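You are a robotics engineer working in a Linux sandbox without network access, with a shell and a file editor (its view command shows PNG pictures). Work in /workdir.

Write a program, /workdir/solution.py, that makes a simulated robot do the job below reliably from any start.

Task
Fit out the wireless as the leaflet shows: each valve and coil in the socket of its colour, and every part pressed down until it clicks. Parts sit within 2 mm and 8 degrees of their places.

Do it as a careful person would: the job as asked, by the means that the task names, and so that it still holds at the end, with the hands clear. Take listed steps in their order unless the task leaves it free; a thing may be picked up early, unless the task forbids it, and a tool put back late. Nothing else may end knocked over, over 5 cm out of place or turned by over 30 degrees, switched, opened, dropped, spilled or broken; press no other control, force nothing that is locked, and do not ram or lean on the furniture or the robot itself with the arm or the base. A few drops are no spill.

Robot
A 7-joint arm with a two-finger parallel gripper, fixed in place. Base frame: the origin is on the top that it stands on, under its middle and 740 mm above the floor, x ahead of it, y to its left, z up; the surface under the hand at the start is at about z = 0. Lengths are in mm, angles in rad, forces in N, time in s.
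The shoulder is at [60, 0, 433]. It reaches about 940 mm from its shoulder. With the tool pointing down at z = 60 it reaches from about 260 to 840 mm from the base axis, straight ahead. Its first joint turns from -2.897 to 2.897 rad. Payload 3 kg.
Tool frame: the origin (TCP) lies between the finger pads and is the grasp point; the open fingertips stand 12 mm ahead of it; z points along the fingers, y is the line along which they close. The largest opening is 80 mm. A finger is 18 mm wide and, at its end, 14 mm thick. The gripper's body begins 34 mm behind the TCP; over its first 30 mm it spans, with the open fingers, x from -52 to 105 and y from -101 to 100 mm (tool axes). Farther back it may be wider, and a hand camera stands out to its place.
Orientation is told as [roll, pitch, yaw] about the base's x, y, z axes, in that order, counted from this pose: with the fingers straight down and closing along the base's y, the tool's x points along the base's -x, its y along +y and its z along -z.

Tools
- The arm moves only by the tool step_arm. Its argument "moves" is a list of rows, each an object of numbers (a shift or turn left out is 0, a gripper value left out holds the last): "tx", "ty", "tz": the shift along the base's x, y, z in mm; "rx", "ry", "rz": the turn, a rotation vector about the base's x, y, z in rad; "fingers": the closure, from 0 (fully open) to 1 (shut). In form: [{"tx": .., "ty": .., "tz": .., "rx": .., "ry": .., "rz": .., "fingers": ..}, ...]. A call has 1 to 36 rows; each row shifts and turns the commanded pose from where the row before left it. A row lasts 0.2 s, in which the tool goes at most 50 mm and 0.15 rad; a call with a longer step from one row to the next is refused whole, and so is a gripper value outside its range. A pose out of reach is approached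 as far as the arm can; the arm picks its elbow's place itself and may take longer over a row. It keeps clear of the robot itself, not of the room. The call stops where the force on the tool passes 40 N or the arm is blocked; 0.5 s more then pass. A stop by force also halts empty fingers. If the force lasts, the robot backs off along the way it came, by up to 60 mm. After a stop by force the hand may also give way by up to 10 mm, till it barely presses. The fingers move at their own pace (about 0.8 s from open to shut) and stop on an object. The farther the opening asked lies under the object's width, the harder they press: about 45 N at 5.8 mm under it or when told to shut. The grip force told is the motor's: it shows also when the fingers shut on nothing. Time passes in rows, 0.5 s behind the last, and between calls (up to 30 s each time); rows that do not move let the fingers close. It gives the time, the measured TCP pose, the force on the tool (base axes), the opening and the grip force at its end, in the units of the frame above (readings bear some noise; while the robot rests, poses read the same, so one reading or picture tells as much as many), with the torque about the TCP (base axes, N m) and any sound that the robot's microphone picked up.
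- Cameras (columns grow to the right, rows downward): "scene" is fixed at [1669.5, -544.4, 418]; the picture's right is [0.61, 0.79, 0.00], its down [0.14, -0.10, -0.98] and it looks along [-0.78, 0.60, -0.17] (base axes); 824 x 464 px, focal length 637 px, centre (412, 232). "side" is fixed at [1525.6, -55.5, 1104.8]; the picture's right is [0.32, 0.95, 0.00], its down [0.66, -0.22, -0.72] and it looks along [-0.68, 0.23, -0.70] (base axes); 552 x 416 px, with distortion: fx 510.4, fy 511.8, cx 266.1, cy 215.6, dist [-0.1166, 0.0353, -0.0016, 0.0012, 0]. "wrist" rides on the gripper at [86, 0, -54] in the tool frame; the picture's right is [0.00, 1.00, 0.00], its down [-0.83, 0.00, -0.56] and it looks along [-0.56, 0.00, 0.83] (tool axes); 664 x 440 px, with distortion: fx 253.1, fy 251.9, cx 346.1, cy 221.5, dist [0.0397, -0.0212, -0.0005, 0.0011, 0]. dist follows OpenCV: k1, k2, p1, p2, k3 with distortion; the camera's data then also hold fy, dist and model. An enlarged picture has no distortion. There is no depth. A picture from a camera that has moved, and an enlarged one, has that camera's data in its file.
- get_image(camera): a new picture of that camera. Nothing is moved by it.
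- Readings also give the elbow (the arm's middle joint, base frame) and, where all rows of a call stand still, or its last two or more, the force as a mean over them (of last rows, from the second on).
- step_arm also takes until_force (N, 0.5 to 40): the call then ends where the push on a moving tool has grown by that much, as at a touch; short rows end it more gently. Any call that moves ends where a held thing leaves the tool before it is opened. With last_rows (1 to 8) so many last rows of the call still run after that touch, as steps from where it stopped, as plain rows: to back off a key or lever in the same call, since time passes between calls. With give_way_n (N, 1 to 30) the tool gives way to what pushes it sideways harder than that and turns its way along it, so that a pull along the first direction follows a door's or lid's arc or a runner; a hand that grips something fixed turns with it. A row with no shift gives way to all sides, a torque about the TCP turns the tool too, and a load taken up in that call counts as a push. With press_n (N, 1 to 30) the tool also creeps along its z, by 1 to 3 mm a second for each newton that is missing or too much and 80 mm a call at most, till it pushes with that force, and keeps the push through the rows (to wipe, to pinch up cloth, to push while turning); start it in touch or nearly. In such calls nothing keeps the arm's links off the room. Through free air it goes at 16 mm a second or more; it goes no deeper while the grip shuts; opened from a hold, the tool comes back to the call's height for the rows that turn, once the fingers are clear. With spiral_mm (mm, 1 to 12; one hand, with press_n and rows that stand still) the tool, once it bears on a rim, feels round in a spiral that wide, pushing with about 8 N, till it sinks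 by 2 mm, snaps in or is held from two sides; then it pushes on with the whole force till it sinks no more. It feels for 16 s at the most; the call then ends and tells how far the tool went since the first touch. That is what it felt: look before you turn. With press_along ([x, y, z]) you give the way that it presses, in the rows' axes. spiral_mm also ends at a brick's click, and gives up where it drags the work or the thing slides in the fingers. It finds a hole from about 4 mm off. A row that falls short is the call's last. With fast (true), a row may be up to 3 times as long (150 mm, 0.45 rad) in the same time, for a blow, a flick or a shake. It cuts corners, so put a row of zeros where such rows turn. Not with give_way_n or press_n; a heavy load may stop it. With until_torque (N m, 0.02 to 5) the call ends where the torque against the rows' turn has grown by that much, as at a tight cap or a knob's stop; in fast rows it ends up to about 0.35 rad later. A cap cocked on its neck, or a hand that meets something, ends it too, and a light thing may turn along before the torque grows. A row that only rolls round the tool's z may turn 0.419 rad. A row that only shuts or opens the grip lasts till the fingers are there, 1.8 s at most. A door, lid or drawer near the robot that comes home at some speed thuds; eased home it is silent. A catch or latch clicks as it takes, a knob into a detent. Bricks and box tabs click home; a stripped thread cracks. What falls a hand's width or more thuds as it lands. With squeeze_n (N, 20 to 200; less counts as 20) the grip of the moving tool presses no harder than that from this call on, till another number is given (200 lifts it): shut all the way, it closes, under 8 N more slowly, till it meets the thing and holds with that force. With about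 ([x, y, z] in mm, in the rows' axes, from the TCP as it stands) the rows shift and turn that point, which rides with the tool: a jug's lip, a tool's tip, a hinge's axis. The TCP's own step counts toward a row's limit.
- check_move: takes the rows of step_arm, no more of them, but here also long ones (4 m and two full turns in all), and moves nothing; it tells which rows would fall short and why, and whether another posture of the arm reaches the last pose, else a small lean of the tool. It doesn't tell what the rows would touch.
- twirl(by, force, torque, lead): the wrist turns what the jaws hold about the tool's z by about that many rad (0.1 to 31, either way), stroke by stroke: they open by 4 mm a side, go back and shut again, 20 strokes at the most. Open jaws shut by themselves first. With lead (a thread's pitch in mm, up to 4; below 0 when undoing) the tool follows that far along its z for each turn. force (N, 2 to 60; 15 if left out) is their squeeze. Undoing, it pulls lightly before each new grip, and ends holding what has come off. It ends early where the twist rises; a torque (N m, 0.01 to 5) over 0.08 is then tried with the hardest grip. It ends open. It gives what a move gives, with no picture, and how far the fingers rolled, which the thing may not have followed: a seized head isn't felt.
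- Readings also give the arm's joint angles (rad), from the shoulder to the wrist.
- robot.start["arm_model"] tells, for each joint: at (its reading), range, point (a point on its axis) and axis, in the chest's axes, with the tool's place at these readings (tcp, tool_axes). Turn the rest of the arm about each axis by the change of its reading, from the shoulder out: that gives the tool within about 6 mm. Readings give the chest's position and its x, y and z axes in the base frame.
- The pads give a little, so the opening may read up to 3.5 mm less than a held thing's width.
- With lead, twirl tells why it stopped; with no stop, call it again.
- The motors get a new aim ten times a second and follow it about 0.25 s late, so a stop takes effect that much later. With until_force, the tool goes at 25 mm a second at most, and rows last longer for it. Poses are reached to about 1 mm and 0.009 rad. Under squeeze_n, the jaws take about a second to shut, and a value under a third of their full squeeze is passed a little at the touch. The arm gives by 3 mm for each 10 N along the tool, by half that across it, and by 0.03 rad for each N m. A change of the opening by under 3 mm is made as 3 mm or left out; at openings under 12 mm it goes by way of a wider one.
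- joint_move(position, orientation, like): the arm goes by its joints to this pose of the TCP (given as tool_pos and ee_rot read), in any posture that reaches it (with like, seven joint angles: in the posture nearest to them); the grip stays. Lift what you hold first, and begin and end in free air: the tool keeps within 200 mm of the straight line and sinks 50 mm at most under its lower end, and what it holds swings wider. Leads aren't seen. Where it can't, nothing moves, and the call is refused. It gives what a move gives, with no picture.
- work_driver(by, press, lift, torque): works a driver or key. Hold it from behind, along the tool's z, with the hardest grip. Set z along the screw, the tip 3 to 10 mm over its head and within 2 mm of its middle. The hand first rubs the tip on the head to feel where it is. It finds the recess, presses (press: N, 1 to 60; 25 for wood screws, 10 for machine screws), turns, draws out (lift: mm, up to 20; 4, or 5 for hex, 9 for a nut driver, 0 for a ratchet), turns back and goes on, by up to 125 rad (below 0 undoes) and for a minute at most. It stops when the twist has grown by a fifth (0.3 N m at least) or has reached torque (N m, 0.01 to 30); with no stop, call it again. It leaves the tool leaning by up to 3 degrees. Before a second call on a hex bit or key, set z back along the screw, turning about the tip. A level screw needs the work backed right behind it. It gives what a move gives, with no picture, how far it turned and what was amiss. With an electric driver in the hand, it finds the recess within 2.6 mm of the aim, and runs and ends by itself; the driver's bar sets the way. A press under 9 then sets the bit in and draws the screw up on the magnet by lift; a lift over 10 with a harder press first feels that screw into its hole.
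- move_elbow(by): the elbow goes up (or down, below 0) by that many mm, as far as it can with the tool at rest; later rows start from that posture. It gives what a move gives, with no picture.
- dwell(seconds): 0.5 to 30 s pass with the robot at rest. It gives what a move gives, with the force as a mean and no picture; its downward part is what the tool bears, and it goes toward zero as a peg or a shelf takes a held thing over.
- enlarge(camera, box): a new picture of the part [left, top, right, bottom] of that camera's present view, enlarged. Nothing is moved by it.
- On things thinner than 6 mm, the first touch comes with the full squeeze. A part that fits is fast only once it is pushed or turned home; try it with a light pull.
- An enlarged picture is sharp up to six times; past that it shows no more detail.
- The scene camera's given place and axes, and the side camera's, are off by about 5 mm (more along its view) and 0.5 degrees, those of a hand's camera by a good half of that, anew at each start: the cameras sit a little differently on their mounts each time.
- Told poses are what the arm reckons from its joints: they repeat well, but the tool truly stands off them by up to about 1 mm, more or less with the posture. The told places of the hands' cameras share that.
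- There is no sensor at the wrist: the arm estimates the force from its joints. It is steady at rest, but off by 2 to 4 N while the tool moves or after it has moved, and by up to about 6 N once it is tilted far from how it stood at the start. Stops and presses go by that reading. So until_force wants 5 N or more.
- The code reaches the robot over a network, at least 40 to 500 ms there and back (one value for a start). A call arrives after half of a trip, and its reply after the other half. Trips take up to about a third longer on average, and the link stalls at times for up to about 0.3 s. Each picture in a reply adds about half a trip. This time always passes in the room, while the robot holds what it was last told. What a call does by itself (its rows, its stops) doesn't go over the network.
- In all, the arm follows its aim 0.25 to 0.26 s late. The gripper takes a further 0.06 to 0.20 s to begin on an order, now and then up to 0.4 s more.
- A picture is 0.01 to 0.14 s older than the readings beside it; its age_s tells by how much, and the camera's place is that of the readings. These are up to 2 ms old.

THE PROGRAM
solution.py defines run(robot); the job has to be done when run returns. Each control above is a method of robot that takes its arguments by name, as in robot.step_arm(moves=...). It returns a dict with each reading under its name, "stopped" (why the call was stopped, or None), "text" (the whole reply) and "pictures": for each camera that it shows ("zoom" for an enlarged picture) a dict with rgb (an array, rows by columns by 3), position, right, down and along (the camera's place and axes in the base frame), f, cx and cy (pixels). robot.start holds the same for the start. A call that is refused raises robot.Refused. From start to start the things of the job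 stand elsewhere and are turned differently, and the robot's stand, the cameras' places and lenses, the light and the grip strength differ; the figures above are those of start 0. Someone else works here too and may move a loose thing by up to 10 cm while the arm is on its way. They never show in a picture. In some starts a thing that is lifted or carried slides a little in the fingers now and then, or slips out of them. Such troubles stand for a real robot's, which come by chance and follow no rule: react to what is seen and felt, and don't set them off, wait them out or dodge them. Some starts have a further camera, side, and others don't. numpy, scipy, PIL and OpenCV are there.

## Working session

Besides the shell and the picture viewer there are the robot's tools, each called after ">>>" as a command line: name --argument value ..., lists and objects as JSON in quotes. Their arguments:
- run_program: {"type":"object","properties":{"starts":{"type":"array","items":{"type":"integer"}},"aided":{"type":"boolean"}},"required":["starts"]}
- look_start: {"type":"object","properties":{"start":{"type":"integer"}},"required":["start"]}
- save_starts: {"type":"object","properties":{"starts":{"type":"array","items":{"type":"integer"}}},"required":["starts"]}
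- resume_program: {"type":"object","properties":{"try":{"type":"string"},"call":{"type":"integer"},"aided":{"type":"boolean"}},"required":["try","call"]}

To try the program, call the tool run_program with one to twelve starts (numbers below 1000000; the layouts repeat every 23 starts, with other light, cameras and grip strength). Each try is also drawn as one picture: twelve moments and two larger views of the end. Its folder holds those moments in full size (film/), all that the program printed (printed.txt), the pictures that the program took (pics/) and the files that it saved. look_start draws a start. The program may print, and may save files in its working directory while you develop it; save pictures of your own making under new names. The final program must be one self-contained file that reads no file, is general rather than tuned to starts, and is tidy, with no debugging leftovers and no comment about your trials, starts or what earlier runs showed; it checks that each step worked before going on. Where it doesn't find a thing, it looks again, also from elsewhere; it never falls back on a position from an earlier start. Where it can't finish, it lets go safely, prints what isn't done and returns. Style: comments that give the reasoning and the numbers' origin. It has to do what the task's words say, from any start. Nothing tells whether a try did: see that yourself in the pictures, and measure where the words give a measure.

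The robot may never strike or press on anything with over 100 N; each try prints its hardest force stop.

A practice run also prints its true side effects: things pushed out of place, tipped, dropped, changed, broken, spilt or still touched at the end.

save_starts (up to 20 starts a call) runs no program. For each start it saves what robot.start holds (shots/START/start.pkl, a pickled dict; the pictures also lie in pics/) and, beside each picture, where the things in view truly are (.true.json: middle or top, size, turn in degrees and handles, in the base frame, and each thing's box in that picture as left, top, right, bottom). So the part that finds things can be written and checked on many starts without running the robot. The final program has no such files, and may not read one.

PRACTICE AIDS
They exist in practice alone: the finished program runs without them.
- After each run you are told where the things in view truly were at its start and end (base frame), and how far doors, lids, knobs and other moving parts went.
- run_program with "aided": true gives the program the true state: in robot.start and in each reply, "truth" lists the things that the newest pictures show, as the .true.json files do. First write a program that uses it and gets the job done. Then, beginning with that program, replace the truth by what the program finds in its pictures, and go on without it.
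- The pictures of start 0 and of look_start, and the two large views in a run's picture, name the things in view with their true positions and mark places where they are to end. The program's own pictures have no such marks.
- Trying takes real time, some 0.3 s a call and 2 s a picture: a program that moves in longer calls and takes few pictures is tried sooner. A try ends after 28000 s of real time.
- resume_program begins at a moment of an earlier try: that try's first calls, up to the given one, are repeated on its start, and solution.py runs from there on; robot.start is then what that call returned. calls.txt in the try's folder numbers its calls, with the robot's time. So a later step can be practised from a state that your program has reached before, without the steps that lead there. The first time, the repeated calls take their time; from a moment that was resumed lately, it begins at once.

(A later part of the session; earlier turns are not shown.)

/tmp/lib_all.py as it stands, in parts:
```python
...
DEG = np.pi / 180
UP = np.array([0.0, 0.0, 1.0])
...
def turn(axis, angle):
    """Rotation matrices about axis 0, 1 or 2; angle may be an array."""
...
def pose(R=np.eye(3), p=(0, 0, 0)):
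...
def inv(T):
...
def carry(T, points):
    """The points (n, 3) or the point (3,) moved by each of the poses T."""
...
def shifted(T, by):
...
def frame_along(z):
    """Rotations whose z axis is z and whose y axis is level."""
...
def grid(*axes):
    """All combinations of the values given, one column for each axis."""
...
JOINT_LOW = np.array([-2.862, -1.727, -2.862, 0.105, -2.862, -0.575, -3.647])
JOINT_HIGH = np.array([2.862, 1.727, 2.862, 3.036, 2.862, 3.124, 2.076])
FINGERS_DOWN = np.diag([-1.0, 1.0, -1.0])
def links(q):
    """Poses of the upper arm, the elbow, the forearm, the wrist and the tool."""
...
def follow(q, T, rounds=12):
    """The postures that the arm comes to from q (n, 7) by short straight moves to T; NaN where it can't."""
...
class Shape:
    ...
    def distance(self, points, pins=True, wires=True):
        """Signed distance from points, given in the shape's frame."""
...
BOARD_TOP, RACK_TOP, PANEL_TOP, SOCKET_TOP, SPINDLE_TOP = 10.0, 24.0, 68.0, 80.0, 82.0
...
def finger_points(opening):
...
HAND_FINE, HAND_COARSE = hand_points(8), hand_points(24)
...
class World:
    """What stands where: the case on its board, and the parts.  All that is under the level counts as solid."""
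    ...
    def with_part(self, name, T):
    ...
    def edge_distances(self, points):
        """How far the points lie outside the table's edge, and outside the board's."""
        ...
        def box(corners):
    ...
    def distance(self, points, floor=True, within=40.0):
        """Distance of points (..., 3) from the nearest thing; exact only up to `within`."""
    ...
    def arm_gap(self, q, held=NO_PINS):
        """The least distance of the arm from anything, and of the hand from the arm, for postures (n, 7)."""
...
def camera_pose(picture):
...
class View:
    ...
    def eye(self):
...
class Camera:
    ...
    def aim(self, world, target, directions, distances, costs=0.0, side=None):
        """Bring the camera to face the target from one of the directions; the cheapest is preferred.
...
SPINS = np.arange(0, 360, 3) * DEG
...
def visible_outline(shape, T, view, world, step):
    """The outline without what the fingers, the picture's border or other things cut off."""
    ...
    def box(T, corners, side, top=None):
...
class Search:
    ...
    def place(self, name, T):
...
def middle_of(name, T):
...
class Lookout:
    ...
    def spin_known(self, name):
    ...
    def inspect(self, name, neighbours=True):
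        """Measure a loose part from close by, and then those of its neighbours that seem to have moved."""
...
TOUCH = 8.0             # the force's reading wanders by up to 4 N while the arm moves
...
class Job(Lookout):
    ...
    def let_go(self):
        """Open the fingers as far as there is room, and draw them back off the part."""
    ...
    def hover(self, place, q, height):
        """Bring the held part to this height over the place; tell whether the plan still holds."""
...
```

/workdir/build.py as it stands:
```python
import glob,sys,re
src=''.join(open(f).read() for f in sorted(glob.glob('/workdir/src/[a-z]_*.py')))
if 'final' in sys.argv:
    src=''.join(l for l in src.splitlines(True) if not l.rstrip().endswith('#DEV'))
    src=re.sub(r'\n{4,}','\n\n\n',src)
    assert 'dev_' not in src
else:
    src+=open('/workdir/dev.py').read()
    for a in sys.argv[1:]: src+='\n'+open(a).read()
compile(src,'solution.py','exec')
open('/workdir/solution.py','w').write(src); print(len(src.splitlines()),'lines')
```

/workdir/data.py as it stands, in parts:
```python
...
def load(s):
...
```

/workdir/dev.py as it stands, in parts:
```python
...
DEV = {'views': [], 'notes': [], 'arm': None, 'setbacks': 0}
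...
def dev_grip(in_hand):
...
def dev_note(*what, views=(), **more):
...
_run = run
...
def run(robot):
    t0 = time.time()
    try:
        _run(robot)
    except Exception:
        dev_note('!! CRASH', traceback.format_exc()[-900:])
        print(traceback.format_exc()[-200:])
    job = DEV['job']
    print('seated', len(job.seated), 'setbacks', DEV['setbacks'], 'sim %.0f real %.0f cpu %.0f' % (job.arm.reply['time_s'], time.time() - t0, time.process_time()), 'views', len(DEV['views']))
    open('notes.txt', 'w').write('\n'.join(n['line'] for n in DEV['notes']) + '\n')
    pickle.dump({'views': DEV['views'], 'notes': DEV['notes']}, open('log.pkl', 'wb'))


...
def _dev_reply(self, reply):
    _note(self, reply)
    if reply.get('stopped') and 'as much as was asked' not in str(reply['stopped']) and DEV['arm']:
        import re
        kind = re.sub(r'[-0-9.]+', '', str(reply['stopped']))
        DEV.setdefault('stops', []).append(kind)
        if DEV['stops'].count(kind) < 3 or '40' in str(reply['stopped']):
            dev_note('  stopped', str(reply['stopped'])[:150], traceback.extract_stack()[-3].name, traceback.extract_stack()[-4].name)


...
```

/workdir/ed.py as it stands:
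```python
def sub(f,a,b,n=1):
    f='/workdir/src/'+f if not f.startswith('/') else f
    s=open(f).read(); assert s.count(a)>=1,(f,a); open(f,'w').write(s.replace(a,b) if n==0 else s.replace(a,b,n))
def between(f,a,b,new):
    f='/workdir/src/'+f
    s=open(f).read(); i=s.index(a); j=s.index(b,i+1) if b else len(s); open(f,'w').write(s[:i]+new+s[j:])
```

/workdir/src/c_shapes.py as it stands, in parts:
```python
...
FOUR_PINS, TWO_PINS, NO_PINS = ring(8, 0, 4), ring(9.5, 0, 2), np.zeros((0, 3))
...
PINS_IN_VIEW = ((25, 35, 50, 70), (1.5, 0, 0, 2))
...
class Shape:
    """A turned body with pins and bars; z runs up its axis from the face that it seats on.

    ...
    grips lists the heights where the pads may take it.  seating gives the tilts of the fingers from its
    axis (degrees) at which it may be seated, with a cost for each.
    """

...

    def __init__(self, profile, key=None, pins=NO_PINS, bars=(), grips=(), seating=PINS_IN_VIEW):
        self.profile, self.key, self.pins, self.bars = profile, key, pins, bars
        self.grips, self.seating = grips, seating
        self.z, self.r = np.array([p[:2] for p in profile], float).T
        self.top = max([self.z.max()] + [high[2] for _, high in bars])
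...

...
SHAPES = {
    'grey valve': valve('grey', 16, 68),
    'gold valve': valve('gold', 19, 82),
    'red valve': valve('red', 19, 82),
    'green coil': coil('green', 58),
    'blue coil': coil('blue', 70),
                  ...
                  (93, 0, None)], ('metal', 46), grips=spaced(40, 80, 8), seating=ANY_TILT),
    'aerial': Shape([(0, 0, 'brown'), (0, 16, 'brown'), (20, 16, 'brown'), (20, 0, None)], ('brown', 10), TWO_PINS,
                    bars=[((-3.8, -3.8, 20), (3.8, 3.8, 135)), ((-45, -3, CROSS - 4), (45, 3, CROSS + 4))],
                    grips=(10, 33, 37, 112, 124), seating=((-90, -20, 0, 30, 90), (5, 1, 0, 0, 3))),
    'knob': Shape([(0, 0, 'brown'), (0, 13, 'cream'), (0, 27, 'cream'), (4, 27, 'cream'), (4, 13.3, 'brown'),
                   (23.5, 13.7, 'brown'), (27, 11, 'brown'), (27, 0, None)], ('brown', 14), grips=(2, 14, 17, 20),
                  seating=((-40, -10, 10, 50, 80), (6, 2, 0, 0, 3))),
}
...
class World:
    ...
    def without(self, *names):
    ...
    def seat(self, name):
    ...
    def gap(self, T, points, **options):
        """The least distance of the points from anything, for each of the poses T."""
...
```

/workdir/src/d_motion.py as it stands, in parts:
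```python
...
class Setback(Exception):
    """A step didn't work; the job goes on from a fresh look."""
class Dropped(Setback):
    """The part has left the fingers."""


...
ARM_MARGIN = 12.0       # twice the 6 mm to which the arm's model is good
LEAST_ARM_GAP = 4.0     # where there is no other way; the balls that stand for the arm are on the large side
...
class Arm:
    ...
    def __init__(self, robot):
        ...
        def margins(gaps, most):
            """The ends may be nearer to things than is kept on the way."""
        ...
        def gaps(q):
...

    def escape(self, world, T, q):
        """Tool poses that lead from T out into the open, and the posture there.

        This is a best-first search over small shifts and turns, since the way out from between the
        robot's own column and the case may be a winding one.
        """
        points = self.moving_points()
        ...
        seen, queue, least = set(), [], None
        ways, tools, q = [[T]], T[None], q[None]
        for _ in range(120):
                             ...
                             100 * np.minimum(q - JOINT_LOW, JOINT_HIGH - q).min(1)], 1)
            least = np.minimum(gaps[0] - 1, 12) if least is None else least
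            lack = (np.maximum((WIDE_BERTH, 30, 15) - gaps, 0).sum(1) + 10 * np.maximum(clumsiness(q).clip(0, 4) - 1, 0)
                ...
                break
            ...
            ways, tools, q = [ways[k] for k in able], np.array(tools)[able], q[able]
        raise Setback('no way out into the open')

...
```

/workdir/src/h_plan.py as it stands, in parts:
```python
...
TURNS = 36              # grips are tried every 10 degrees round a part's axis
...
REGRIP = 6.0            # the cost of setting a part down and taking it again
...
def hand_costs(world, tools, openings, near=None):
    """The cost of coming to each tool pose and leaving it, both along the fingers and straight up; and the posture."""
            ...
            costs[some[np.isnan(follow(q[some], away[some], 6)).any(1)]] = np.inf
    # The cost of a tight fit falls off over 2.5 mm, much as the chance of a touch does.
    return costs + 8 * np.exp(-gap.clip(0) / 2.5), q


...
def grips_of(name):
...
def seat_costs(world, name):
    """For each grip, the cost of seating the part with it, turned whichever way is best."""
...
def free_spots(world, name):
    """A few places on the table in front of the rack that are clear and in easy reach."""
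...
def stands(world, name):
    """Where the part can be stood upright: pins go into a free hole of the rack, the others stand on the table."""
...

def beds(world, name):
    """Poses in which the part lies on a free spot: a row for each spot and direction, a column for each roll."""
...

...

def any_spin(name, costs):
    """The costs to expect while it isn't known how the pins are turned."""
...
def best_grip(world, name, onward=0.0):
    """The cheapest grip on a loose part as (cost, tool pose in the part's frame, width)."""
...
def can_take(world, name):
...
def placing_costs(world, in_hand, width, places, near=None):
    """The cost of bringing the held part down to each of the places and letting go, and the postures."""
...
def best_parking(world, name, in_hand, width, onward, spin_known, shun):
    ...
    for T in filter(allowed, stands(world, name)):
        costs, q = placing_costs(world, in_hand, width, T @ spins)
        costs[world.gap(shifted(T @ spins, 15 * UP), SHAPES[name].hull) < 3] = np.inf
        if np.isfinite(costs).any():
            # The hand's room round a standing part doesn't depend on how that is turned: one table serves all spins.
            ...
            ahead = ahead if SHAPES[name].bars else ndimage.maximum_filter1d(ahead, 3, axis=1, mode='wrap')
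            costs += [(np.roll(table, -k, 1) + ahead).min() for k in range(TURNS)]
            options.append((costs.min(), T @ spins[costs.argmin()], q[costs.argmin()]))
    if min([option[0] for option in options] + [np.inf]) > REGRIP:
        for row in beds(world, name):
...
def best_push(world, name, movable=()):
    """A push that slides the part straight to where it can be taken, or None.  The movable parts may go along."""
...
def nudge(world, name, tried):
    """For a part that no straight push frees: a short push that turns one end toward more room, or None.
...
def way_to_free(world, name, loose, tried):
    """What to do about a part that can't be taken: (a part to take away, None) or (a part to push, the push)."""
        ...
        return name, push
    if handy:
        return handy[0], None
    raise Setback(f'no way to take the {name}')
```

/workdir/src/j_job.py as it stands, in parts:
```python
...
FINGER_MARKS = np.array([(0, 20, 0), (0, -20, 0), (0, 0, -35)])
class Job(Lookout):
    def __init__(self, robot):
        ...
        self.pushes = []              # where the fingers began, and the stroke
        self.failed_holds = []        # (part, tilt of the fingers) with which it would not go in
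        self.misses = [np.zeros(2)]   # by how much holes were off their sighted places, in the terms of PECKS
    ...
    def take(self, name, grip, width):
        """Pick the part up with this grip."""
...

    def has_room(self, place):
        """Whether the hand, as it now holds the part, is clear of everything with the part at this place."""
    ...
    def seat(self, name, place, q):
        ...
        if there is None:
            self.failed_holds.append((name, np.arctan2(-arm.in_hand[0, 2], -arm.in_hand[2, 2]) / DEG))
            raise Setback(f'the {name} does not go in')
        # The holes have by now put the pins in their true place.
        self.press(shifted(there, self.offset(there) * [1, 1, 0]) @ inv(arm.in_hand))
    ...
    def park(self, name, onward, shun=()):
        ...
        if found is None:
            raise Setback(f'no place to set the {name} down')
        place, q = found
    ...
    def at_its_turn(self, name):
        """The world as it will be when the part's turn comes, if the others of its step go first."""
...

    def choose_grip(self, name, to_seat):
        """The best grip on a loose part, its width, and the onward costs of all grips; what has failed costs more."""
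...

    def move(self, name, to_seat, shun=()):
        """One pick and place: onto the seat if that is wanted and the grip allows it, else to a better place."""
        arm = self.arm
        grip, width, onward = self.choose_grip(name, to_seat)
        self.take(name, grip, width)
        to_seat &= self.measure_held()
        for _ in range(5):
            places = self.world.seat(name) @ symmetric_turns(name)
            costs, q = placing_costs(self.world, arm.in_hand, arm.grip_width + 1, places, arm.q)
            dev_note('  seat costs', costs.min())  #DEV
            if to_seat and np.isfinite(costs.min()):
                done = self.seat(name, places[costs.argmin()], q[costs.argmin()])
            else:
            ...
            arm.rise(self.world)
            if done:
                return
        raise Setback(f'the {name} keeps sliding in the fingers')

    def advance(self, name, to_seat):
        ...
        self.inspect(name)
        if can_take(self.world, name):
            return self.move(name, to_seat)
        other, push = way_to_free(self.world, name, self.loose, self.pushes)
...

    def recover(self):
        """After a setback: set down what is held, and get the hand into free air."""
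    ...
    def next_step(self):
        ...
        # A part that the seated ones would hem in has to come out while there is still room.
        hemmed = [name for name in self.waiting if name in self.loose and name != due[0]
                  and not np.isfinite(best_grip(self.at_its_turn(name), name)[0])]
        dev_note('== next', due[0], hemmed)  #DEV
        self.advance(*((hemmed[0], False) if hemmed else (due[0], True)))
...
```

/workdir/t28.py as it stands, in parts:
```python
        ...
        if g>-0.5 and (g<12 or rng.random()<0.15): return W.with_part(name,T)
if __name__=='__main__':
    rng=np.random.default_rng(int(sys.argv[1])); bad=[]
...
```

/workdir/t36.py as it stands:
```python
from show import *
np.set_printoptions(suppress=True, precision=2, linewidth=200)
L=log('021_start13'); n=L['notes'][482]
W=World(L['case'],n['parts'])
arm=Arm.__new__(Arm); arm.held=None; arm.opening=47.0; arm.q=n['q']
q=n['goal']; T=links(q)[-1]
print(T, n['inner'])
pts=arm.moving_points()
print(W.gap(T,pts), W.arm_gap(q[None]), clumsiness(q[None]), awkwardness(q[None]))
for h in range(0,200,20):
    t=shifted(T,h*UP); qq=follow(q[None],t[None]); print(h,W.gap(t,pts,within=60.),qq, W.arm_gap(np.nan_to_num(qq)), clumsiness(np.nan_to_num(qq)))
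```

```bash
cd /workdir && python - <<'E'
from ed import *
# rest poses
sub('c_shapes.py','''    axis (degrees) at which it may be seated, with a cost for each.
''','''    axis (degrees) at which it may be seated, with a cost for each.  lies is how far the axis is from
    upright when the part lies on the table; squat tells that it falls back upright from a tilt of 45 degrees.
''')
sub('c_shapes.py','''    def __init__(self, profile, key=None, pins=NO_PINS, bars=(), grips=(), seating=PINS_IN_VIEW):
        self.profile, self.key, self.pins, self.bars = profile, key, pins, bars
        self.grips, self.seating = grips, seating
''','''    def __init__(self, profile, key=None, pins=NO_PINS, bars=(), grips=(), seating=PINS_IN_VIEW, lies=90, squat=False):
        self.profile, self.key, self.pins, self.bars = profile, key, pins, bars
        self.grips, self.seating, self.lies, self.squat = grips, seating, lies * DEG, squat
''')
sub('c_shapes.py',"""    'aerial': Shape([""","""    # The aerial lies on its base and its mast's tip, the knob on the rims of its skirt and its top.
    'aerial': Shape([""")
sub('c_shapes.py',"seating=((-90, -20, 0, 30, 90), (5, 1, 0, 0, 3))),","seating=((-90, -20, 0, 30, 90), (5, 1, 0, 0, 3)), lies=96),")
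sub('c_shapes.py',"seating=((-40, -10, 10, 50, 80), (6, 2, 0, 0, 3))),","seating=((-40, -10, 10, 50, 80), (6, 2, 0, 0, 3)), lies=123, squat=True),")
between('h_plan.py',"def beds(","def any_spin(",'''def tilted(shape, tilt, directions, rolls=(0,)):
    """Poses in which the shape touches the table at the origin: a row for each direction, a column for each roll."""
    R = turn(2, np.multiply(directions, DEG))[:, None] @ turn(1, tilt) @ turn(2, np.multiply(rolls, DEG))
    T = pose(R) @ pose(p=-shape.middle)
    return shifted(T, -carry(T, shape.hull)[..., 2].min(-1)[..., None] * UP)


def releases(name, T):
    """The poses in which the part may be let go, so that it comes to stand at the pose T."""
    if not SHAPES[name].squat:
        return T[None]
    return np.concatenate([T[None], T @ tilted(SHAPES[name], 45 * DEG, range(0, 360, 90))[:, 0]])


def beds(world, name):
    """Poses in which the part lies on a free spot: a row for each spot and direction, a column for each roll."""
    shape = SHAPES[name]
    rolls = (70, 90, 110, 250, 270, 290) if shape.bars else range(0, 360, 10)        # the aerial lies only flat
    lying = tilted(shape, shape.lies, range(0, 360, 30), rolls)
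    return [row for spot in free_spots(world, name)[:2] for row in shifted(lying, spot)]


def onward_costs(world, name, seat):
    """For each grip, what it will cost to get the part seated from there, given the seat's costs."""
    grips = grips_of(name)
    upright, every_third = np.full(seat.shape, np.inf), np.arange(TURNS) % 3 == 0
    for T in (T for stand in stands(world, name)[:2] for T in releases(name, stand)):
        upright = np.minimum(upright, grips.costs(world.without(name), T, every_third).min(1, keepdims=True))
    # Standing in the rack, a part is set down blind unless the camera has its pins in view.
    blind = 3.0 * ~np.isfinite(grips.seating)[:, None]
    return np.minimum(seat, np.minimum(upright + blind + REGRIP, 2.5 * REGRIP) + min(seat.min(), 10))


''')
sub('h_plan.py',"""        costs, q = placing_costs(world, in_hand, width, T @ spins)
        costs[world.gap(shifted(T @ spins, 15 * UP), SHAPES[name].hull) < 3] = np.inf
""","""        places = (releases(name, T)[:, None] @ spins).reshape(-1, 4, 4)
        costs, q = placing_costs(world, in_hand, width, places)
        costs[world.gap(shifted(places, 15 * UP), SHAPES[name].hull) < 3] = np.inf
""")
sub('h_plan.py',"""            costs += [(np.roll(table, -k, 1) + ahead).min() for k in range(TURNS)]
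            options.append((costs.min(), T @ spins[costs.argmin()], q[costs.argmin()]))
""","""            costs += np.resize([(np.roll(table, -k, 1) + ahead).min() for k in range(TURNS)], len(costs))
            costs += 5 * (1 - places[:, 2, 2])
            options.append((costs.min(), places[costs.argmin()], q[costs.argmin()]))
""")
# escape with a second, narrower try
sub('d_motion.py',"    def escape(self, world, T, q):","    def escape(self, world, T, q, margin=ARM_MARGIN):")
sub('d_motion.py',"least = np.minimum(gaps[0] - 1, 12) if least is None else least","least = np.minimum(gaps[0] - 1, margin) if least is None else least")
sub('d_motion.py',"        raise Setback('no way out into the open')","        if margin > LEAST_ARM_GAP:\n            return self.escape(world, T, q, LEAST_ARM_GAP)\n        raise Setback('no way out into the open')")
E
cat >> t36.py <<'E'
import time; t=time.time()
way,post=arm.escape(W,T,q); print(time.time()-t,way[:,:3,3],post)
print(W.gap(way,pts))
E
python t36.py | tail -32; grep " grip knob" runs/021_start13/notes.txt | cut -c1-70 | head -8
```

```text
[[  0.99   0.     0.17 237.54]
 [  0.    -1.     0.    82.08]
 [  0.17  -0.    -0.99  82.74]
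 [  0.     0.     0.     1.  ]] [[  0.99   0.     0.17 245.21]
 [  0.    -1.     0.    82.29]
 [  0.17  -0.    -0.99  38.4 ]
 [  0.     0.     0.     1.  ]]
17.089836 [5.18] [0.] [3.22]
0 17.089836 [[-0.58  0.5   0.59  2.92 -2.53  0.45 -0.66]] [5.18] [0.]
20 18.359262 [[-0.59  0.39  0.64  2.95 -2.49  0.37 -0.65]] [5.18] [0.]
40 21.571104 [[-0.61  0.27  0.69  2.97 -2.46  0.28 -0.64]] [5.18] [0.45]
60 26.114544 [[-0.63  0.14  0.74  2.99 -2.43  0.17 -0.62]] [5.18] [1.24]
80 26.114544 [[-0.63  0.01  0.79  3.   -2.43  0.04 -0.56]] [5.18] [2.06]
100 26.114544 [[-0.56 -0.12  0.76  3.   -2.47 -0.08 -0.46]] [5.18] [inf]
120 26.114544 [[-0.49 -0.23  0.72  2.99 -2.49 -0.19 -0.41]] [5.18] [1.99]
140 26.114544 [[-0.48 -0.34  0.7   2.99 -2.47 -0.3  -0.42]] [4.22] [1.33]
160 26.114544 [[-0.47 -0.44  0.69  2.99 -2.47 -0.41 -0.41]] [5.18] [0.67]
180 26.114544 [[-0.47 -0.54  0.68  2.98 -2.48 -0.51 -0.4 ]] [1.12] [0.07]
480 t2417 grip knob 14.51 h28 a-10 t-90 27.26 
486 t2439 grip knob 20.54 h28 a-10 t-90 27.26 
492 t2460 grip knob 26.88 h28 a-10 t-90 27.26 
498 t2481 grip knob 32.64 h28 a-10 t-90 27.26 
504 t2503 grip knob 38.91 h28 a-10 t-90 27.26 
510 t2525 grip knob 44.54 h28 a-10 t-90 27.26 
516 t2547 grip knob 50.66 h28 a-10 t-90 27.26 
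522 t2569 grip knob 56.48 h28 a-10 t-90 27.26 Traceback (most recent call last):
  File "/workdir/t36.py", line 13, in <module>
    way,post=arm.escape(W,T,q); print(time.time()-t,way[:,:3,3],post)
             ~~~~~~~~~~^^^^^^^
  File "/tmp/lib_all.py", line 836, in escape
    return self.escape(world, T, q, LEAST_ARM_GAP)
           ~~~~~~~~~~~^^^^^^^^^^^^^^^^^^^^^^^^^^^^
  File "/tmp/lib_all.py", line 810, in escape
    gaps = np.stack([world.gap(tools, points, within=WIDE_BERTH), world.arm_gap(q, self.load),
                                                                  ~~~~~~~~~~~~~^^^^^^^^^^^^^^
  File "/tmp/lib_all.py", line 527, in arm_gap
    gap = (self.distance(centres, within=120.0) - radii).min(1)
           ~~~~~~~~~~~~~~~~~~~~~~~~~~~~~~~~~~~~~^~~~~~~
ValueError: operands could not be broadcast together with shapes (1,13,19) (13,) 
```

```bash
cd /workdir && python - <<'E'
from ed import *
sub('d_motion.py',"    def escape(self, world, T, q, margin=ARM_MARGIN):","    def escape(self, world, T, start, margin=ARM_MARGIN):")
sub('d_motion.py',"ways, tools, q = [[T]], T[None], q[None]","ways, tools, q = [[T]], T[None], start[None]")
sub('d_motion.py',"self.escape(world, T, q, LEAST_ARM_GAP)","self.escape(world, T, start, LEAST_ARM_GAP)")
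sub('d_motion.py','"""Tool poses that lead from T out into the open, and the posture there.','"""Tool poses that lead from T, in the posture start, out into the open; and the posture there.')
E
python t36.py | tail -32
```

```text
17.089836 [5.18] [0.] [3.22]
0 17.089836 [[-0.58  0.5   0.59  2.92 -2.53  0.45 -0.66]] [5.18] [0.]
20 18.359262 [[-0.59  0.39  0.64  2.95 -2.49  0.37 -0.65]] [5.18] [0.]
40 21.571104 [[-0.61  0.27  0.69  2.97 -2.46  0.28 -0.64]] [5.18] [0.45]
60 26.114544 [[-0.63  0.14  0.74  2.99 -2.43  0.17 -0.62]] [5.18] [1.24]
80 26.114544 [[-0.63  0.01  0.79  3.   -2.43  0.04 -0.56]] [5.18] [2.06]
100 26.114544 [[-0.56 -0.12  0.76  3.   -2.47 -0.08 -0.46]] [5.18] [inf]
120 26.114544 [[-0.49 -0.23  0.72  2.99 -2.49 -0.19 -0.41]] [5.18] [1.99]
140 26.114544 [[-0.48 -0.34  0.7   2.99 -2.47 -0.3  -0.42]] [4.22] [1.33]
160 26.114544 [[-0.47 -0.44  0.69  2.99 -2.47 -0.41 -0.41]] [5.18] [0.67]
180 26.114544 [[-0.47 -0.54  0.68  2.98 -2.48 -0.51 -0.4 ]] [1.12] [0.07]
0.3114163875579834 [[237.54  82.08  82.74]
 [237.54  82.08  82.74]
 [250.24  94.79  95.44]
 [250.24  94.79  95.44]
 [250.24  94.79  95.44]
 [265.8   94.79 110.99]
 [265.8   94.79 110.99]
 [265.8   94.79 110.99]
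 [265.8   79.23 126.55]
 [281.35  63.67 126.55]
 [281.35  48.12 142.11]
 [296.91  48.12 157.66]
 [312.46  32.56 157.66]
 [334.46  32.56 157.66]
 [347.17  19.86 170.36]
 [362.72  19.86 185.92]
 [378.28   4.3  185.92]
 [400.28   4.3  185.92]
 [415.84 -11.25 185.92]
 [428.54 -23.96 173.22]] [-0.18  0.36 -0.05  2.36 -2.7  -0.32 -1.16]
[17.09 17.09  5.5  15.25 19.    9.75 18.   24.4  34.69 30.75 40.   40.   40.   39.61 40.   40.   40.   40.   40.   40.  ]
```

```bash
cd /workdir && python - <<'E'
from ed import *
sub('d_motion.py',"    def escape(self, world, T, start, margin=ARM_MARGIN):","    def escape(self, world, T, start, margins=((12, 12, 12), (12, 12, 4), (7, 4, 4))):")
sub('d_motion.py',"np.minimum(gaps[0] - 1, margin) if least","np.minimum(gaps[0] - 1, margins[0]) if least")
sub('d_motion.py',"        if margin > LEAST_ARM_GAP:\n            return self.escape(world, T, start, LEAST_ARM_GAP)\n","        if margins[1:]:\n            return self.escape(world, T, start, margins[1:])\n")
sub('d_motion.py',"""        robot's own column and the case may be a winding one.
""","""        robot's own column and the case may be a winding one.  The margins are tried in turn.
""")
between('j_job.py',"    def choose_grip(","    def move(",'''    def hemmed_in(self, name):
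        """Whether the parts that go before it would leave no grip on this one, or only a clearly worse one."""
        then = best_grip(self.at_its_turn(name), name)[0]
        return then > 3.5 and then >= best_grip(World(self.world.case, {name: self.world.parts[name]}), name)[0] + 1

    def choose_grip(self, name, to_seat):
        """The best grip on a loose part as (cost, grip, width), and the onward costs of all grips.

        What has failed once costs more; a grip that has failed three times is ruled out.
        """
        grips = grips_of(name)
        future = self.world if to_seat else self.at_its_turn(name)
        onward = onward_costs(future.without(name), name, seat_costs(future, name))
        for tilt in (tilt for part, tilt in self.failed_holds if part == name):
            onward = onward + 4 * np.exp(-((grips.tilt[:, None] - tilt) / 12) ** 2)
        marks, failures = carry(self.world.parts[name] @ grips.tools, FINGER_MARKS), 0.0
        for failed in self.failed_grips:
            unlike = np.linalg.norm(marks - carry(failed, FINGER_MARKS), axis=-1).max(-1)
            failures = failures + np.exp(-(unlike / 25) ** 2)
        costs = onward if self.spin_known(name) else any_spin(name, onward)
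        return best_grip(self.world, name, costs + np.where(failures < 2, REGRIP * failures, np.inf)), onward

''')
sub('j_job.py','''        """One pick and place: onto the seat if that is wanted and the grip allows it, else to a better place."""
        arm = self.arm
        grip, width, onward = self.choose_grip(name, to_seat)
        self.take(name, grip, width)
''','''        """One pick and place: onto the seat if that is wanted and the grip allows it, else to a better place.

        Tell whether there was a grip to be had.
        """
        arm = self.arm
        (cost, grip, width), onward = self.choose_grip(name, to_seat)
        dev_note('grip', name, cost, dev_grip(inv(grip)), width)  #DEV
        if not np.isfinite(cost):
            return False
        self.take(name, grip, width)
''')
sub('j_job.py',"""            if done:
                return
""","""            if done:
                return True
""")
between('j_job.py',"        if can_take(self.world, name):\n            return self.move","    def recover(",'''        if can_take(self.world, name) and self.move(name, to_seat):
            return
        other, push = way_to_free(self.world, name, self.loose, self.pushes)
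        if other != name:
            self.inspect(other)
            other, push = way_to_free(self.world, name, self.loose, self.pushes)
        if not push and self.move(other, False, [self.world.parts[name][:3, 3]]):
            return
        push = push or best_push(self.world, other) or nudge(self.world, other, self.pushes)
        if not push:
            raise Setback(f'no way to take the {other}')
        self.push(other, *push)

''')
sub('h_plan.py',"""    if handy:
        return handy[0], None
    raise Setback(f'no way to take the {name}')""","""    return (handy + [name])[0], None""")
between('j_job.py',"        hemmed = [name for","        dev_note('== next'","""        hemmed = [name for name in self.waiting if name in self.loose and name != due[0] and self.hemmed_in(name)]
""")
sub('j_job.py',"""            self.failed_holds.append((name, np.arctan2(-arm.in_hand[0, 2], -arm.in_hand[2, 2]) / DEG))
            raise Setback(f'the {name} does not go in')
""","""            raise self.bad_hold(f'the {name} does not go in')
""")
sub('j_job.py',"raise Setback(f'no place to set the {name} down')","raise self.bad_hold(f'no place to set the {name} down')")
sub('j_job.py','''    def has_room(self, place):''','''    def bad_hold(self, why):
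        """The setback for a way of holding that led nowhere; it is noted, so that another is chosen next time."""
        axis = self.arm.in_hand[:3, 2]
        self.failed_holds.append((self.arm.held, np.arctan2(-axis[0], -axis[2]) / DEG))
        return Setback(why)

    def has_room(self, place):''')
sub('j_job.py',"# (part, tilt of the fingers) with which it would not go in","# (part, tilt of the fingers) with which it could not be placed")
E
python t36.py | tail -3
```

```text
 [387.58 -23.96 139.44]
 [403.13 -23.96 154.99]] [-0.81  0.46  0.43  2.44 -2.64 -0.26 -0.9 ]
[17.09 17.09 18.68 22.26 19.93 29.8  28.   28.97 35.53 36.67 40.   40.   40.   40.   40.   40.   40.  ]
```

```bash
cd /workdir && python - <<'E'
from data import *
np.set_printoptions(suppress=True, precision=0, linewidth=220)
gt=pickle.load(open('gt.pkl','rb'))
R=[]
for s in range(23):
    W=World(gt[s]['case'],gt[s]['parts']); B=inv(W.board)
    r=[np.linalg.norm(middle_of(n,T)[:2]) for n,T in W.parts.items()]
    print(s,W.board[:2,3],'%.0f'%(np.arctan2(W.board[1,0],W.board[0,0])/DEG),'r %.0f %.0f'%(min(r),max(r)),' '.join('%s%s'%(n[:3],carry(B,middle_of(n,T))[:2]) for n,T in W.parts.items()))
s=pickle.load(open('shots/0/start.pkl','rb')); print({k:(v if k not in('pictures','text','arm_model') else '..') for k,v in s.items()})
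E
```

```text
0 [480. 311.] 0 r 351 803 gre[ -89. -155.] gol[ 296. -103.] red[ 212. -100.] gre[ 107. -253.] blu[-167. -152.] can[-216.  -29.] aer[245. -20.] kno[-216.   52.]
1 [ 431. -140.] 0 r 243 694 gre[ -42. -189.] gol[-10. -34.] red[221. -86.] gre[-101.  -47.] blu[ 119. -187.] can[-170.    8.] aer[245. -20.] kno[-194.   83.]
2 [ 479. -240.] -0 r 283 832 gre[ -99. -143.] gol[-198. -200.] red[ 161. -104.] gre[ 149. -196.] blu[  -9. -153.] can[-270.   12.] aer[307. -32.] kno[-235.   95.]
3 [481. 310.] -0 r 311 830 gre[  53. -198.] gol[ 29. -52.] red[216. -78.] gre[-221. -139.] blu[ -94. -191.] can[-265.  -39.] aer[310. -57.] kno[-170.  -55.]
4 [480. 310.] 0 r 325 780 gre[  67. -211.] gol[-211. -127.] red[ 248. -109.] gre[ 10. -50.] blu[  18. -184.] can[-229.  -53.] aer[245. -20.] kno[-235.   95.]
5 [480. 310.] 0 r 320 808 gre[-195.  -49.] gol[ 158. -205.] red[ 161. -105.] gre[  90. -194.] blu[-133. -233.] can[-217.   85.] aer[275. -21.] kno[-306.  -41.]
6 [240. 480.] 90 r 317 783 gre[-215. -106.] gol[ -43. -215.] red[232. -84.] gre[  80. -191.] blu[   8. -197.] can[-187.  -25.] aer[246. -18.] kno[-199.   95.]
7 [473. 206.] 45 r 296 810 gre[-138. -244.] gol[-224. -151.] red[143. -37.] gre[  11. -149.] blu[  73. -240.] can[-202.  -11.] aer[298. -35.] kno[-203.   85.]
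8 [474. 205.] 45 r 276 727 gre[-288. -100.] gol[-158.  -56.] red[140. -43.] gre[ -51. -192.] blu[ 81. -52.] can[-303.  -22.] aer[217. -18.] kno[-198.  105.]
9 [509. 169.] 45 r 283 821 gre[-106. -310.] gol[  36. -149.] red[243. -69.] gre[ 211. -189.] blu[ 158. -204.] can[-220.  -22.] aer[304.  -7.] kno[-237.   94.]
10 [ 481. -240.] 0 r 309 801 gre[-255. -153.] gol[-278.  -71.] red[ 235. -119.] gre[-134. -184.] blu[  57. -206.] can[-286.    2.] aer[-43. -27.] kno[-200.    3.]
11 [191. 481.] 90 r 301 793 gre[ -45. -196.] gol[  88. -193.] red[ 160. -105.] gre[ -2. -56.] blu[263. -83.] can[-209.  -21.] aer[244. -20.] kno[-202.   79.]
12 [438. 239.] 45 r 281 788 gre[ -45. -185.] gol[ -99. -221.] red[ 160. -104.] gre[  70. -183.] blu[ 217. -131.] can[-252.  -48.] aer[295.  -9.] kno[-209.   62.]
13 [438. 169.] 45 r 259 774 gre[-122. -159.] gol[ 103. -309.] red[209. -95.] gre[136. -53.] blu[ -18. -186.] can[-259.  -42.] aer[320.  -6.] kno[-197.   74.]
14 [509. 170.] 45 r 299 819 gre[-251. -141.] gol[272. -86.] red[216. -96.] gre[ -62. -314.] blu[  73. -194.] can[-197.    3.] aer[287. -19.] kno[-298.    3.]
15 [141. 480.] 90 r 249 805 gre[-219. -114.] gol[ 143. -147.] red[ 234. -106.] gre[  29. -191.] blu[   5. -275.] can[-206.  -37.] aer[303. -46.] kno[-236.   95.]
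16 [515. 149.] -135 r 296 789 gre[ -38. -198.] gol[ -91. -189.] red[ 215. -109.] gre[  82. -152.] blu[-238. -116.] can[-255.   29.] aer[301. -11.] kno[-235.   95.]
17 [480. 211.] -0 r 236 797 gre[ -94. -144.] gol[ -60. -202.] red[ 212. -100.] gre[-250. -157.] blu[ 127. -199.] can[-231.  -46.] aer[300. -49.] kno[-234.   94.]
18 [438. 170.] 45 r 274 753 gre[-137. -246.] gol[  12. -146.] red[211. -62.] gre[-225. -110.] blu[ 239. -143.] can[-214.   21.] aer[296.  -7.] kno[-291.  -47.]
19 [509. 170.] 45 r 314 817 gre[-150. -157.] gol[ -70. -161.] red[182. -47.] gre[-269.  -82.] blu[ 230. -135.] can[-264.   13.] aer[291. -30.] kno[-190.   57.]
20 [ 480. -140.] 0 r 249 791 gre[ -55. -189.] gol[ 130. -156.] red[277. -89.] gre[-125.  -47.] blu[-140. -238.] can[-230.  -38.] aer[267.  -6.] kno[-235.   95.]
21 [239. 430.] 90 r 312 776 gre[  50. -197.] gol[ 113. -193.] red[203. -58.] gre[ -77. -206.] blu[ -10. -199.] can[-289.  -40.] aer[302. -16.] kno[-194.   15.]
22 [310. 420.] -90 r 337 740 gre[ 103. -196.] gol[  26. -190.] red[154. -37.] gre[-198. -169.] blu[-111.  -55.] can[-266.  -44.] aer[245. -20.] kno[-234.   37.]
{'stopped': None, 'text': '..', 'time_s': 0.0, 'tool_pos': [547.3, 18.3, 329.7], 'ee_rot': [0.0, 0.001, 0.002], 'wrist_force': [0.0, 0.0, 0.0], 'torque': [0.0, 0.0, 0.0], 'gripper_width': 79.9, 'grip_force': 0.0, 'joint angles': [0.126, -0.037, -0.089, 2.398, -0.003, 0.78, 0.038], 'elbow': [131.1, 2.2, 751.9], 'chest position': [-0.1, -0.1, 433.0], 'chest axes': [[1.0, 0.0004, 0.0], [-0.0004, 1.0, 0.0], [0.0, 0.0, 1.0]], 'pictures': '..', 'arm_model': '..'}
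```

```bash
cd /workdir && cat > fake.py <<'E'
# kinematic stand-in: python fake.py FIRST LAST [drop chance per glide] [real]
import os; os.environ['OMP_NUM_THREADS']=os.environ['OPENBLAS_NUM_THREADS']='1'
import sys,glob,pickle,time,types,numpy as np,traceback
src=''.join(open(f).read() for f in sorted(glob.glob('/workdir/src/[a-z]_*.py')))+open('/workdir/dev.py').read()
fn='/tmp/lib_fake%d.py'%os.getpid(); open(fn,'w').write(src); exec(compile(src,fn,'exec'))
gt=pickle.load(open('/workdir/gt.pkl','rb')); START=pickle.load(open('/workdir/shots/0/start.pkl','rb'))
DEV_MAX_SETBACKS=25
NAME={id(s):n for n,s in SHAPES.items()}
def lying(name,rng,az=None):
    sh=SHAPES[name]; az=rng.uniform(0,360) if az is None else az
    tilt=sh.lies; u=rng.random()
    if name=='knob': tilt=[0,np.pi,sh.lies][rng.integers(3)]
    elif name=='can' and u<0.15: tilt=[0,np.pi][rng.integers(2)]
    elif 'coil' in name and u<0.08: tilt=np.pi
    return tilted(sh,tilt,[az],[[90,270][rng.integers(2)] if sh.bars else rng.uniform(0,360)])[0,0]
def settle(W,name,T):
    sh=SHAPES[name]; T=shifted(T,200*UP)
    for _ in range(60):
        g=W.gap(T,sh.hull)
        if g<0.05: break
        T=shifted(T,-g*UP)
    return T
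class Fake:
    class Refused(Exception): pass
    def __init__(self,W,rng,drop):
        self.W,self.rng,self.drop=W,rng,drop; self.q=np.array(START['joint angles']); self.aim=self.T; self.opening=80.; self.held=None; self.t=0; self.heard=None; self.seated=set(); self.touch=[]; self.drops=0
        self.start=dict(START,**self.reply()); self.mount=inv(self.T)@camera_pose(START['pictures']['wrist'])
    @property
    def T(self): return links(self.q)[-1]
    def reply(self,stopped=None):
        T=self.T; h,self.heard=self.heard,None
        return {'tool_pos':T[:3,3],'ee_rot':Rotation.from_matrix(T[:3,:3]@FINGERS_DOWN).as_euler('xyz'),'joint angles':self.q,'wrist_force':[0,0,0],'torque':[0,0,0],'gripper_width':self.opening,'grip_force':40,'stopped':stopped,'time_s':self.t,'heard':h}
    def truth(self,name): return self.T@self.in_hand if name==self.held else self.W.parts[name]
    def fall(self):
        name=self.held; p=middle_of(name,self.truth(name)); self.held=None; self.opening=0.; self.drops+=1
        for k in range(3000):
            xy=p[:2]+self.rng.normal(0,45+k/30,2); T=settle(World(self.W.case),name,shifted(lying(name,self.rng),np.r_[xy,0])); hull=carry(T,SHAPES[name].hull); z=hull[:,2].min()
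            tab,board=self.W.edge_distances(middle_of(name,T))
            if z<11 and tab<-40 and (board<-15 or z<1) and self.W.gap(T,SHAPES[name].hull,floor=False)>0 and np.linalg.norm(xy)<840: break
        self.W=self.W.with_part(name,T); dev_note('## DROP',name,carry(inv(self.W.board),middle_of(name,T)),(inv(self.W.board)@T)[:3,2])
    def grip(self,closure):
        want=80*(1-closure); self.t+=1.5
        if self.held and want>self.opening:
            name,T=self.held,self.truth(self.held); self.held=None; sh=SHAPES[name]
            if name in self.seated: T=pose(T[:3,:3],self.W.seat(name)[:3,3])
            elif len(sh.pins) and T[2,2]>0.99: T=pose(T[:3,:3],np.r_[T[:2,3],RACK_TOP])
            else:
                az=np.arctan2(T[1,2],T[0,2]); up=T[2,2]>(0.6 if sh.squat else 0.97); y=T[:3,:3].T@frame_along(T[:3,2])[:,1]
                R=tilted(sh,0 if up else np.pi if T[2,2]<-0.95 else sh.lies,[az/DEG],[([90,270][int(y[0]<0)] if sh.bars else np.arctan2(y[0],y[1])/DEG)])[0,0]
                T=settle(self.W,name,shifted(R,middle_of(name,T)*[1,1,0]))
            self.W=self.W.with_part(name,T)
        elif want<self.opening and not self.held:
            for name,T in self.W.parts.items():
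                if name not in self.seated and SHAPES[name].distance(carry(inv(T)@self.T,grid([0],[0],(-4,0,4,8)))).min()<0:
                    for o in np.arange(self.opening,want,-0.5):
                        if SHAPES[name].distance(carry(inv(T)@self.T,finger_points(o))).min()<-0.5:
                            self.held,self.in_hand,self.opening=name,inv(self.T)@T,o; self.W=self.W.without(name); return
        if not self.held: self.opening=want
    def check(self,what):
        g=self.W.gap(self.T,np.concatenate([HAND_COARSE,finger_points(self.opening)])); a=self.W.arm_gap(self.q[None])[0]
        if min(g,a)<-1: self.touch.append(min(g,a)); dev_note('## TOUCH',what,g,a,traceback.extract_stack()[-5].name)
    def step_arm(self,moves,until_force=None,**k):
        self.t+=0.5
        for i,m in enumerate(moves):
            if 'fingers' in m: self.grip(m['fingers']); continue
            s=np.array([m['tx'],m['ty'],m['tz']]); w=np.array([m['rx'],m['ry'],m['rz']]); self.t+=0.2
            if np.linalg.norm(s)>50 or np.linalg.norm(w)>0.15: raise self.Refused('row too long')
            n=int(np.linalg.norm(s)/1.5)+1 if until_force else 1
            for _ in range(n):
                self.aim=pose(Rotation.from_rotvec(w/n).as_matrix()@self.aim[:3,:3],self.aim[:3,3]+s/n)
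                q=follow(self.q[None],self.aim[None],5)[0]
                if np.isnan(q).any(): self.aim=self.T; dev_note('## SHORT'); return self.reply()
                before=self.T; self.q=q
                if self.held:
                    T=self.truth(self.held); off=T[:3,3]-self.W.seat(self.held)[:3,3]
                    if np.linalg.norm(off[:2])<3 and T[2,2]>0.99:
                        if off[2]<0.5: self.heard='snap'; self.seated.add(self.held)
                        if off[2]<0.5 and until_force: return self.reply('as much as was asked')
                    elif until_force and s[2]<0 and self.W.gap(T,SHAPES[self.held].hull)<0: return self.reply('as much as was asked')
                elif until_force==12:
                    for _ in range(1):
                        for name,T in self.W.parts.items():
                            if name not in self.seated and SHAPES[name].distance(carry(inv(T)@self.T,finger_points(0))).min()<0:
                                T=shifted(T,s/n); others=self.W.without(name)
                                if others.gap(T,SHAPES[name].hull,floor=False)<-4:
                                    self.aim=before; self.q=follow(self.q[None],before[None],5)[0]; return self.reply('as much as was asked')
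                                self.W=others.with_part(name,T)
            if until_force!=12: self.check('row')
            if self.held and self.held not in self.seated and not until_force and len(moves)>4 and self.rng.random()<self.drop/len(moves) and self.drops<5:
                self.fall(); self.aim=self.T; return self.reply('the held thing left the tool')
        return self.reply()
    def joint_move(self,position,orientation,like):
        T=pose(Rotation.from_euler('xyz',orientation).as_matrix()@FINGERS_DOWN,position)
        q=follow(np.clip(np.array(like)+self.rng.normal(0,0.08,7),JOINT_LOW+0.05,JOINT_HIGH-0.05)[None],T[None],20)[0]
        self.q=np.array(like) if np.isnan(q).any() else q; self.aim=T; self.t+=2; self.check('joint'); return self.reply()
    def enlarge(self,camera,box):
        C=self.T@self.mount; L=START['pictures']['wrist']; k=664/(box[2]-box[0])
        return dict(self.reply(),pictures={'zoom':dict(rgb=np.zeros((440,664,3),np.uint8),position=C[:3,3],right=C[:3,0],down=C[:3,1],along=C[:3,2],f=L['f']*k,cx=(L['cx']-box[0])*k,cy=(L['cy']-box[1])*k)})
def near(name,T): return np.linalg.norm(middle_of(name,T)-middle_of(name,R.truth(name)))
def fit_edges(shape,T,*a,**k):
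    name=NAME.get(id(shape))
    return (T,0.6) if name is None else (R.truth(name),0.6) if near(name,T)<50 else (T,0.05)
class Search:
    def __init__(self,views,world,white): self.world=world
    def judge(self,name,T): return (2.,30.) if near(name,T)<12 else (-1.,30.)
    def find(self,name,region,guess=None): return (R.truth(name),2.,30.) if np.linalg.norm(region-middle_of(name,R.truth(name)),axis=1).min()<40 else (guess if guess is not None else pose(),-1.,30.)
    def place(self,name,T): self.world=self.world.with_part(name,T)
    def remove(self,name): self.world=self.world.without(name)
def find_spin(shape,T,view,world):
    s=np.zeros(len(SPINS)); s[::len(SPINS)//len(shape.pins)]=20*(visible_outline(shape,T,view,world,1.5)[2].sum()>8); return s
spot_case=lambda view:R.W.case; fit_case=lambda views,case:(case,np.eye(4),24); grey_socket_colour=lambda *a:np.ones(3)
def dev_view(view,arm,reply): view.index=0; DEV['arm']=arm
def layout(seed,real):
    rng=np.random.default_rng(seed)
    if real: return World(gt[seed%23]['case'],gt[seed%23]['parts']),'real%d'%(seed%23),rng
    while True:
        i,j=rng.integers(23,size=2); case=shifted(gt[i]['case'],np.r_[rng.uniform(-15,15,2),0]); M=case@inv(gt[j]['case'])
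        W=World(case,{n:M@T for n,T in gt[j]['parts'].items()}); r=[np.linalg.norm(middle_of(n,T)[:2]) for n,T in W.parts.items()]
        if i!=j and min(r)>235 and max(r)<835: return W,'case%d parts%d'%(i,j),rng
if __name__=='__main__':
  os.makedirs('/workdir/fk',exist_ok=True)
  for seed in range(int(sys.argv[1]),int(sys.argv[2])+1):
    W,label,rng=layout(seed,'real' in sys.argv); R=Fake(W,rng,float(sys.argv[3])); DEV.update(notes=[],setbacks=0,arm=None,job=None); t0=time.process_time()
    import io,contextlib as cl
    with cl.redirect_stdout(io.StringIO()) as out:
        try: _run(R)
        except Exception: dev_note('!! CRASH',traceback.format_exc()[-900:])
    lines=[n['line'] for n in DEV['notes']]; open('/workdir/fk/%d.txt'%seed,'w').write('\n'.join(lines)+'\n'); pickle.dump((W.case,DEV['notes']),open('/workdir/fk/%d.pkl'%seed,'wb'))
    import collections
    sb=collections.Counter(l[9:] for l in out.getvalue().splitlines() if l.startswith('Setback') and 'left the' not in l)
    print(seed,label,'OK' if len(R.seated)==8 else 'FAIL %d'%len(R.seated),'CRASH'*any('CRASH' in l for l in lines),'drops',R.drops,'takes',sum('gripped' in l for l in lines),'push',sum('pushed' in l for l in lines),'touch',len(R.touch),'%.0f'%min(R.touch+[0]),'cpu %.0f'%(time.process_time()-t0),dict(sb) or '',flush=True)
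E
(timeout 560 python fake.py 13 13 0 real & timeout 560 python fake.py 100 100 0.25; wait); tail -5 fk/100.txt
```

```text
13 real13 OK  drops 0 takes 11 push 0 touch 0 0 cpu 98 {'no room to take the green coil': 1}
100 case17 parts19 OK  drops 2 takes 12 push 1 touch 0 0 cpu 120 
301 t701 check green coil 0.60 2.00 30.00 [0. 0. 0.] ['v0', 'v0']
302 t701 check gold valve 0.60 2.00 30.00 [-0.  0.  0.] ['v0', 'v0']
303 t701 check blue coil 0.60 2.00 30.00 [-0.  0.  0.] ['v0', 'v0']
304 t701 check can 0.60 2.00 30.00 [-0.  0.  0.] ['v0', 'v0']
305 t701 check red valve 0.60 2.00 30.00 [0. 0. 0.] ['v0', 'v0']/tmp/lib_fake8461.py:736: UserWarning: Gimbal lock detected. Setting third angle to zero since it is not possible to uniquely determine all angles.
  self.note(self.robot.step_arm(moves=[as_row(*difference(A, B)) for A, B in zip(some, some[1:])]))
/tmp/lib_fake8461.py:631: UserWarning: Gimbal lock detected. Setting third angle to zero since it is not possible to uniquely determine all angles.
  self.note(self.robot.step_arm(moves=[as_row(shift / count, twist / count)] * count, **options))
/tmp/lib_fake8461.py:977: UserWarning: Gimbal lock detected. Setting third angle to zero since it is not possible to uniquely determine all angles.
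  reply = self.arm.robot.enlarge(camera='wrist', box=np.r_[middle - half, middle + half].tolist())
/tmp/lib_fake8461.py:653: UserWarning: Gimbal lock detected. Setting third angle to zero since it is not possible to uniquely determine all angles.
  self.note(self.robot.step_arm(moves=[{'fingers': float(np.clip(1 - opening / FULL_OPENING, 0, 1))}], **options))
```

```bash
cd /workdir && python - <<'E'
from ed import *
sub('h_plan.py',"    # The cost of a tight fit falls off","    if near is not None and np.isinf(costs).all():\n        return hand_costs(world, tools, openings)        # a posture farther from the present one may still do\n    # The cost of a tight fit falls off")
E
sed -i 's/^import sys,glob,pickle/import warnings; warnings.simplefilter("ignore")\nimport sys,glob,pickle/' fake.py
nohup python fake.py 101 120 0.25 > fk/a.log 2>&1 &
nohup python fake.py 121 140 0.25 > fk/b.log 2>&1 &
sleep 570; cat fk/a.log fk/b.log
```

```text
101 case7 parts21 OK  drops 5 takes 17 push 2 touch 0 0 cpu 176 
102 case8 parts20 OK  drops 5 takes 18 push 1 touch 3 -5 cpu 174 
103 case12 parts7 OK  drops 2 takes 15 push 2 touch 0 0 cpu 157 
121 case6 parts14 OK  drops 5 takes 17 push 2 touch 0 0 cpu 169 
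122 case19 parts18 OK  drops 0 takes 9 push 0 touch 0 0 cpu 75 
123 case0 parts15 OK  drops 5 takes 16 push 1 touch 1 -4 cpu 152 
124 case20 parts18 OK  drops 3 takes 13 push 2 touch 0 0 cpu 132 
```

```bash
cd /workdir && cat > xknob.py <<'E'

DEV_MAX_SETBACKS = 12
STEPS = (('knob',),)
DEV.update(dumps=0, rng=np.random.default_rng(int(time.time() * 1000) % 2 ** 31))
_seat = Job.seat


def _dump_seat(self, name, place, q):
    if DEV['dumps'] >= 5:
        return _seat(self, name, place, q)
    arm = self.arm
    for tilt in (100, 90, 80, 70):
        P = shifted(tilted(SHAPES[name], tilt * DEG, range(0, 360, 30), range(0, 360, 10)).reshape(-1, 4, 4), free_spots(self.world, name)[0] + DEV['rng'].uniform(15, 45) * UP)
        costs, qs = placing_costs(self.world, arm.in_hand, arm.grip_width + 1, P)
        if np.isfinite(costs.min()):
            break
    k = (costs + DEV['rng'].uniform(0, 2, len(costs))).argmin()
    DEV['dumps'] += 1
    dev_note('## DUMP', tilt)
    self.hover(P[k], qs[k], 5)
    self.let_go()
    return True


Job.seat = _dump_seat
E
python build.py xknob.py
```

```text
2696 lines
```

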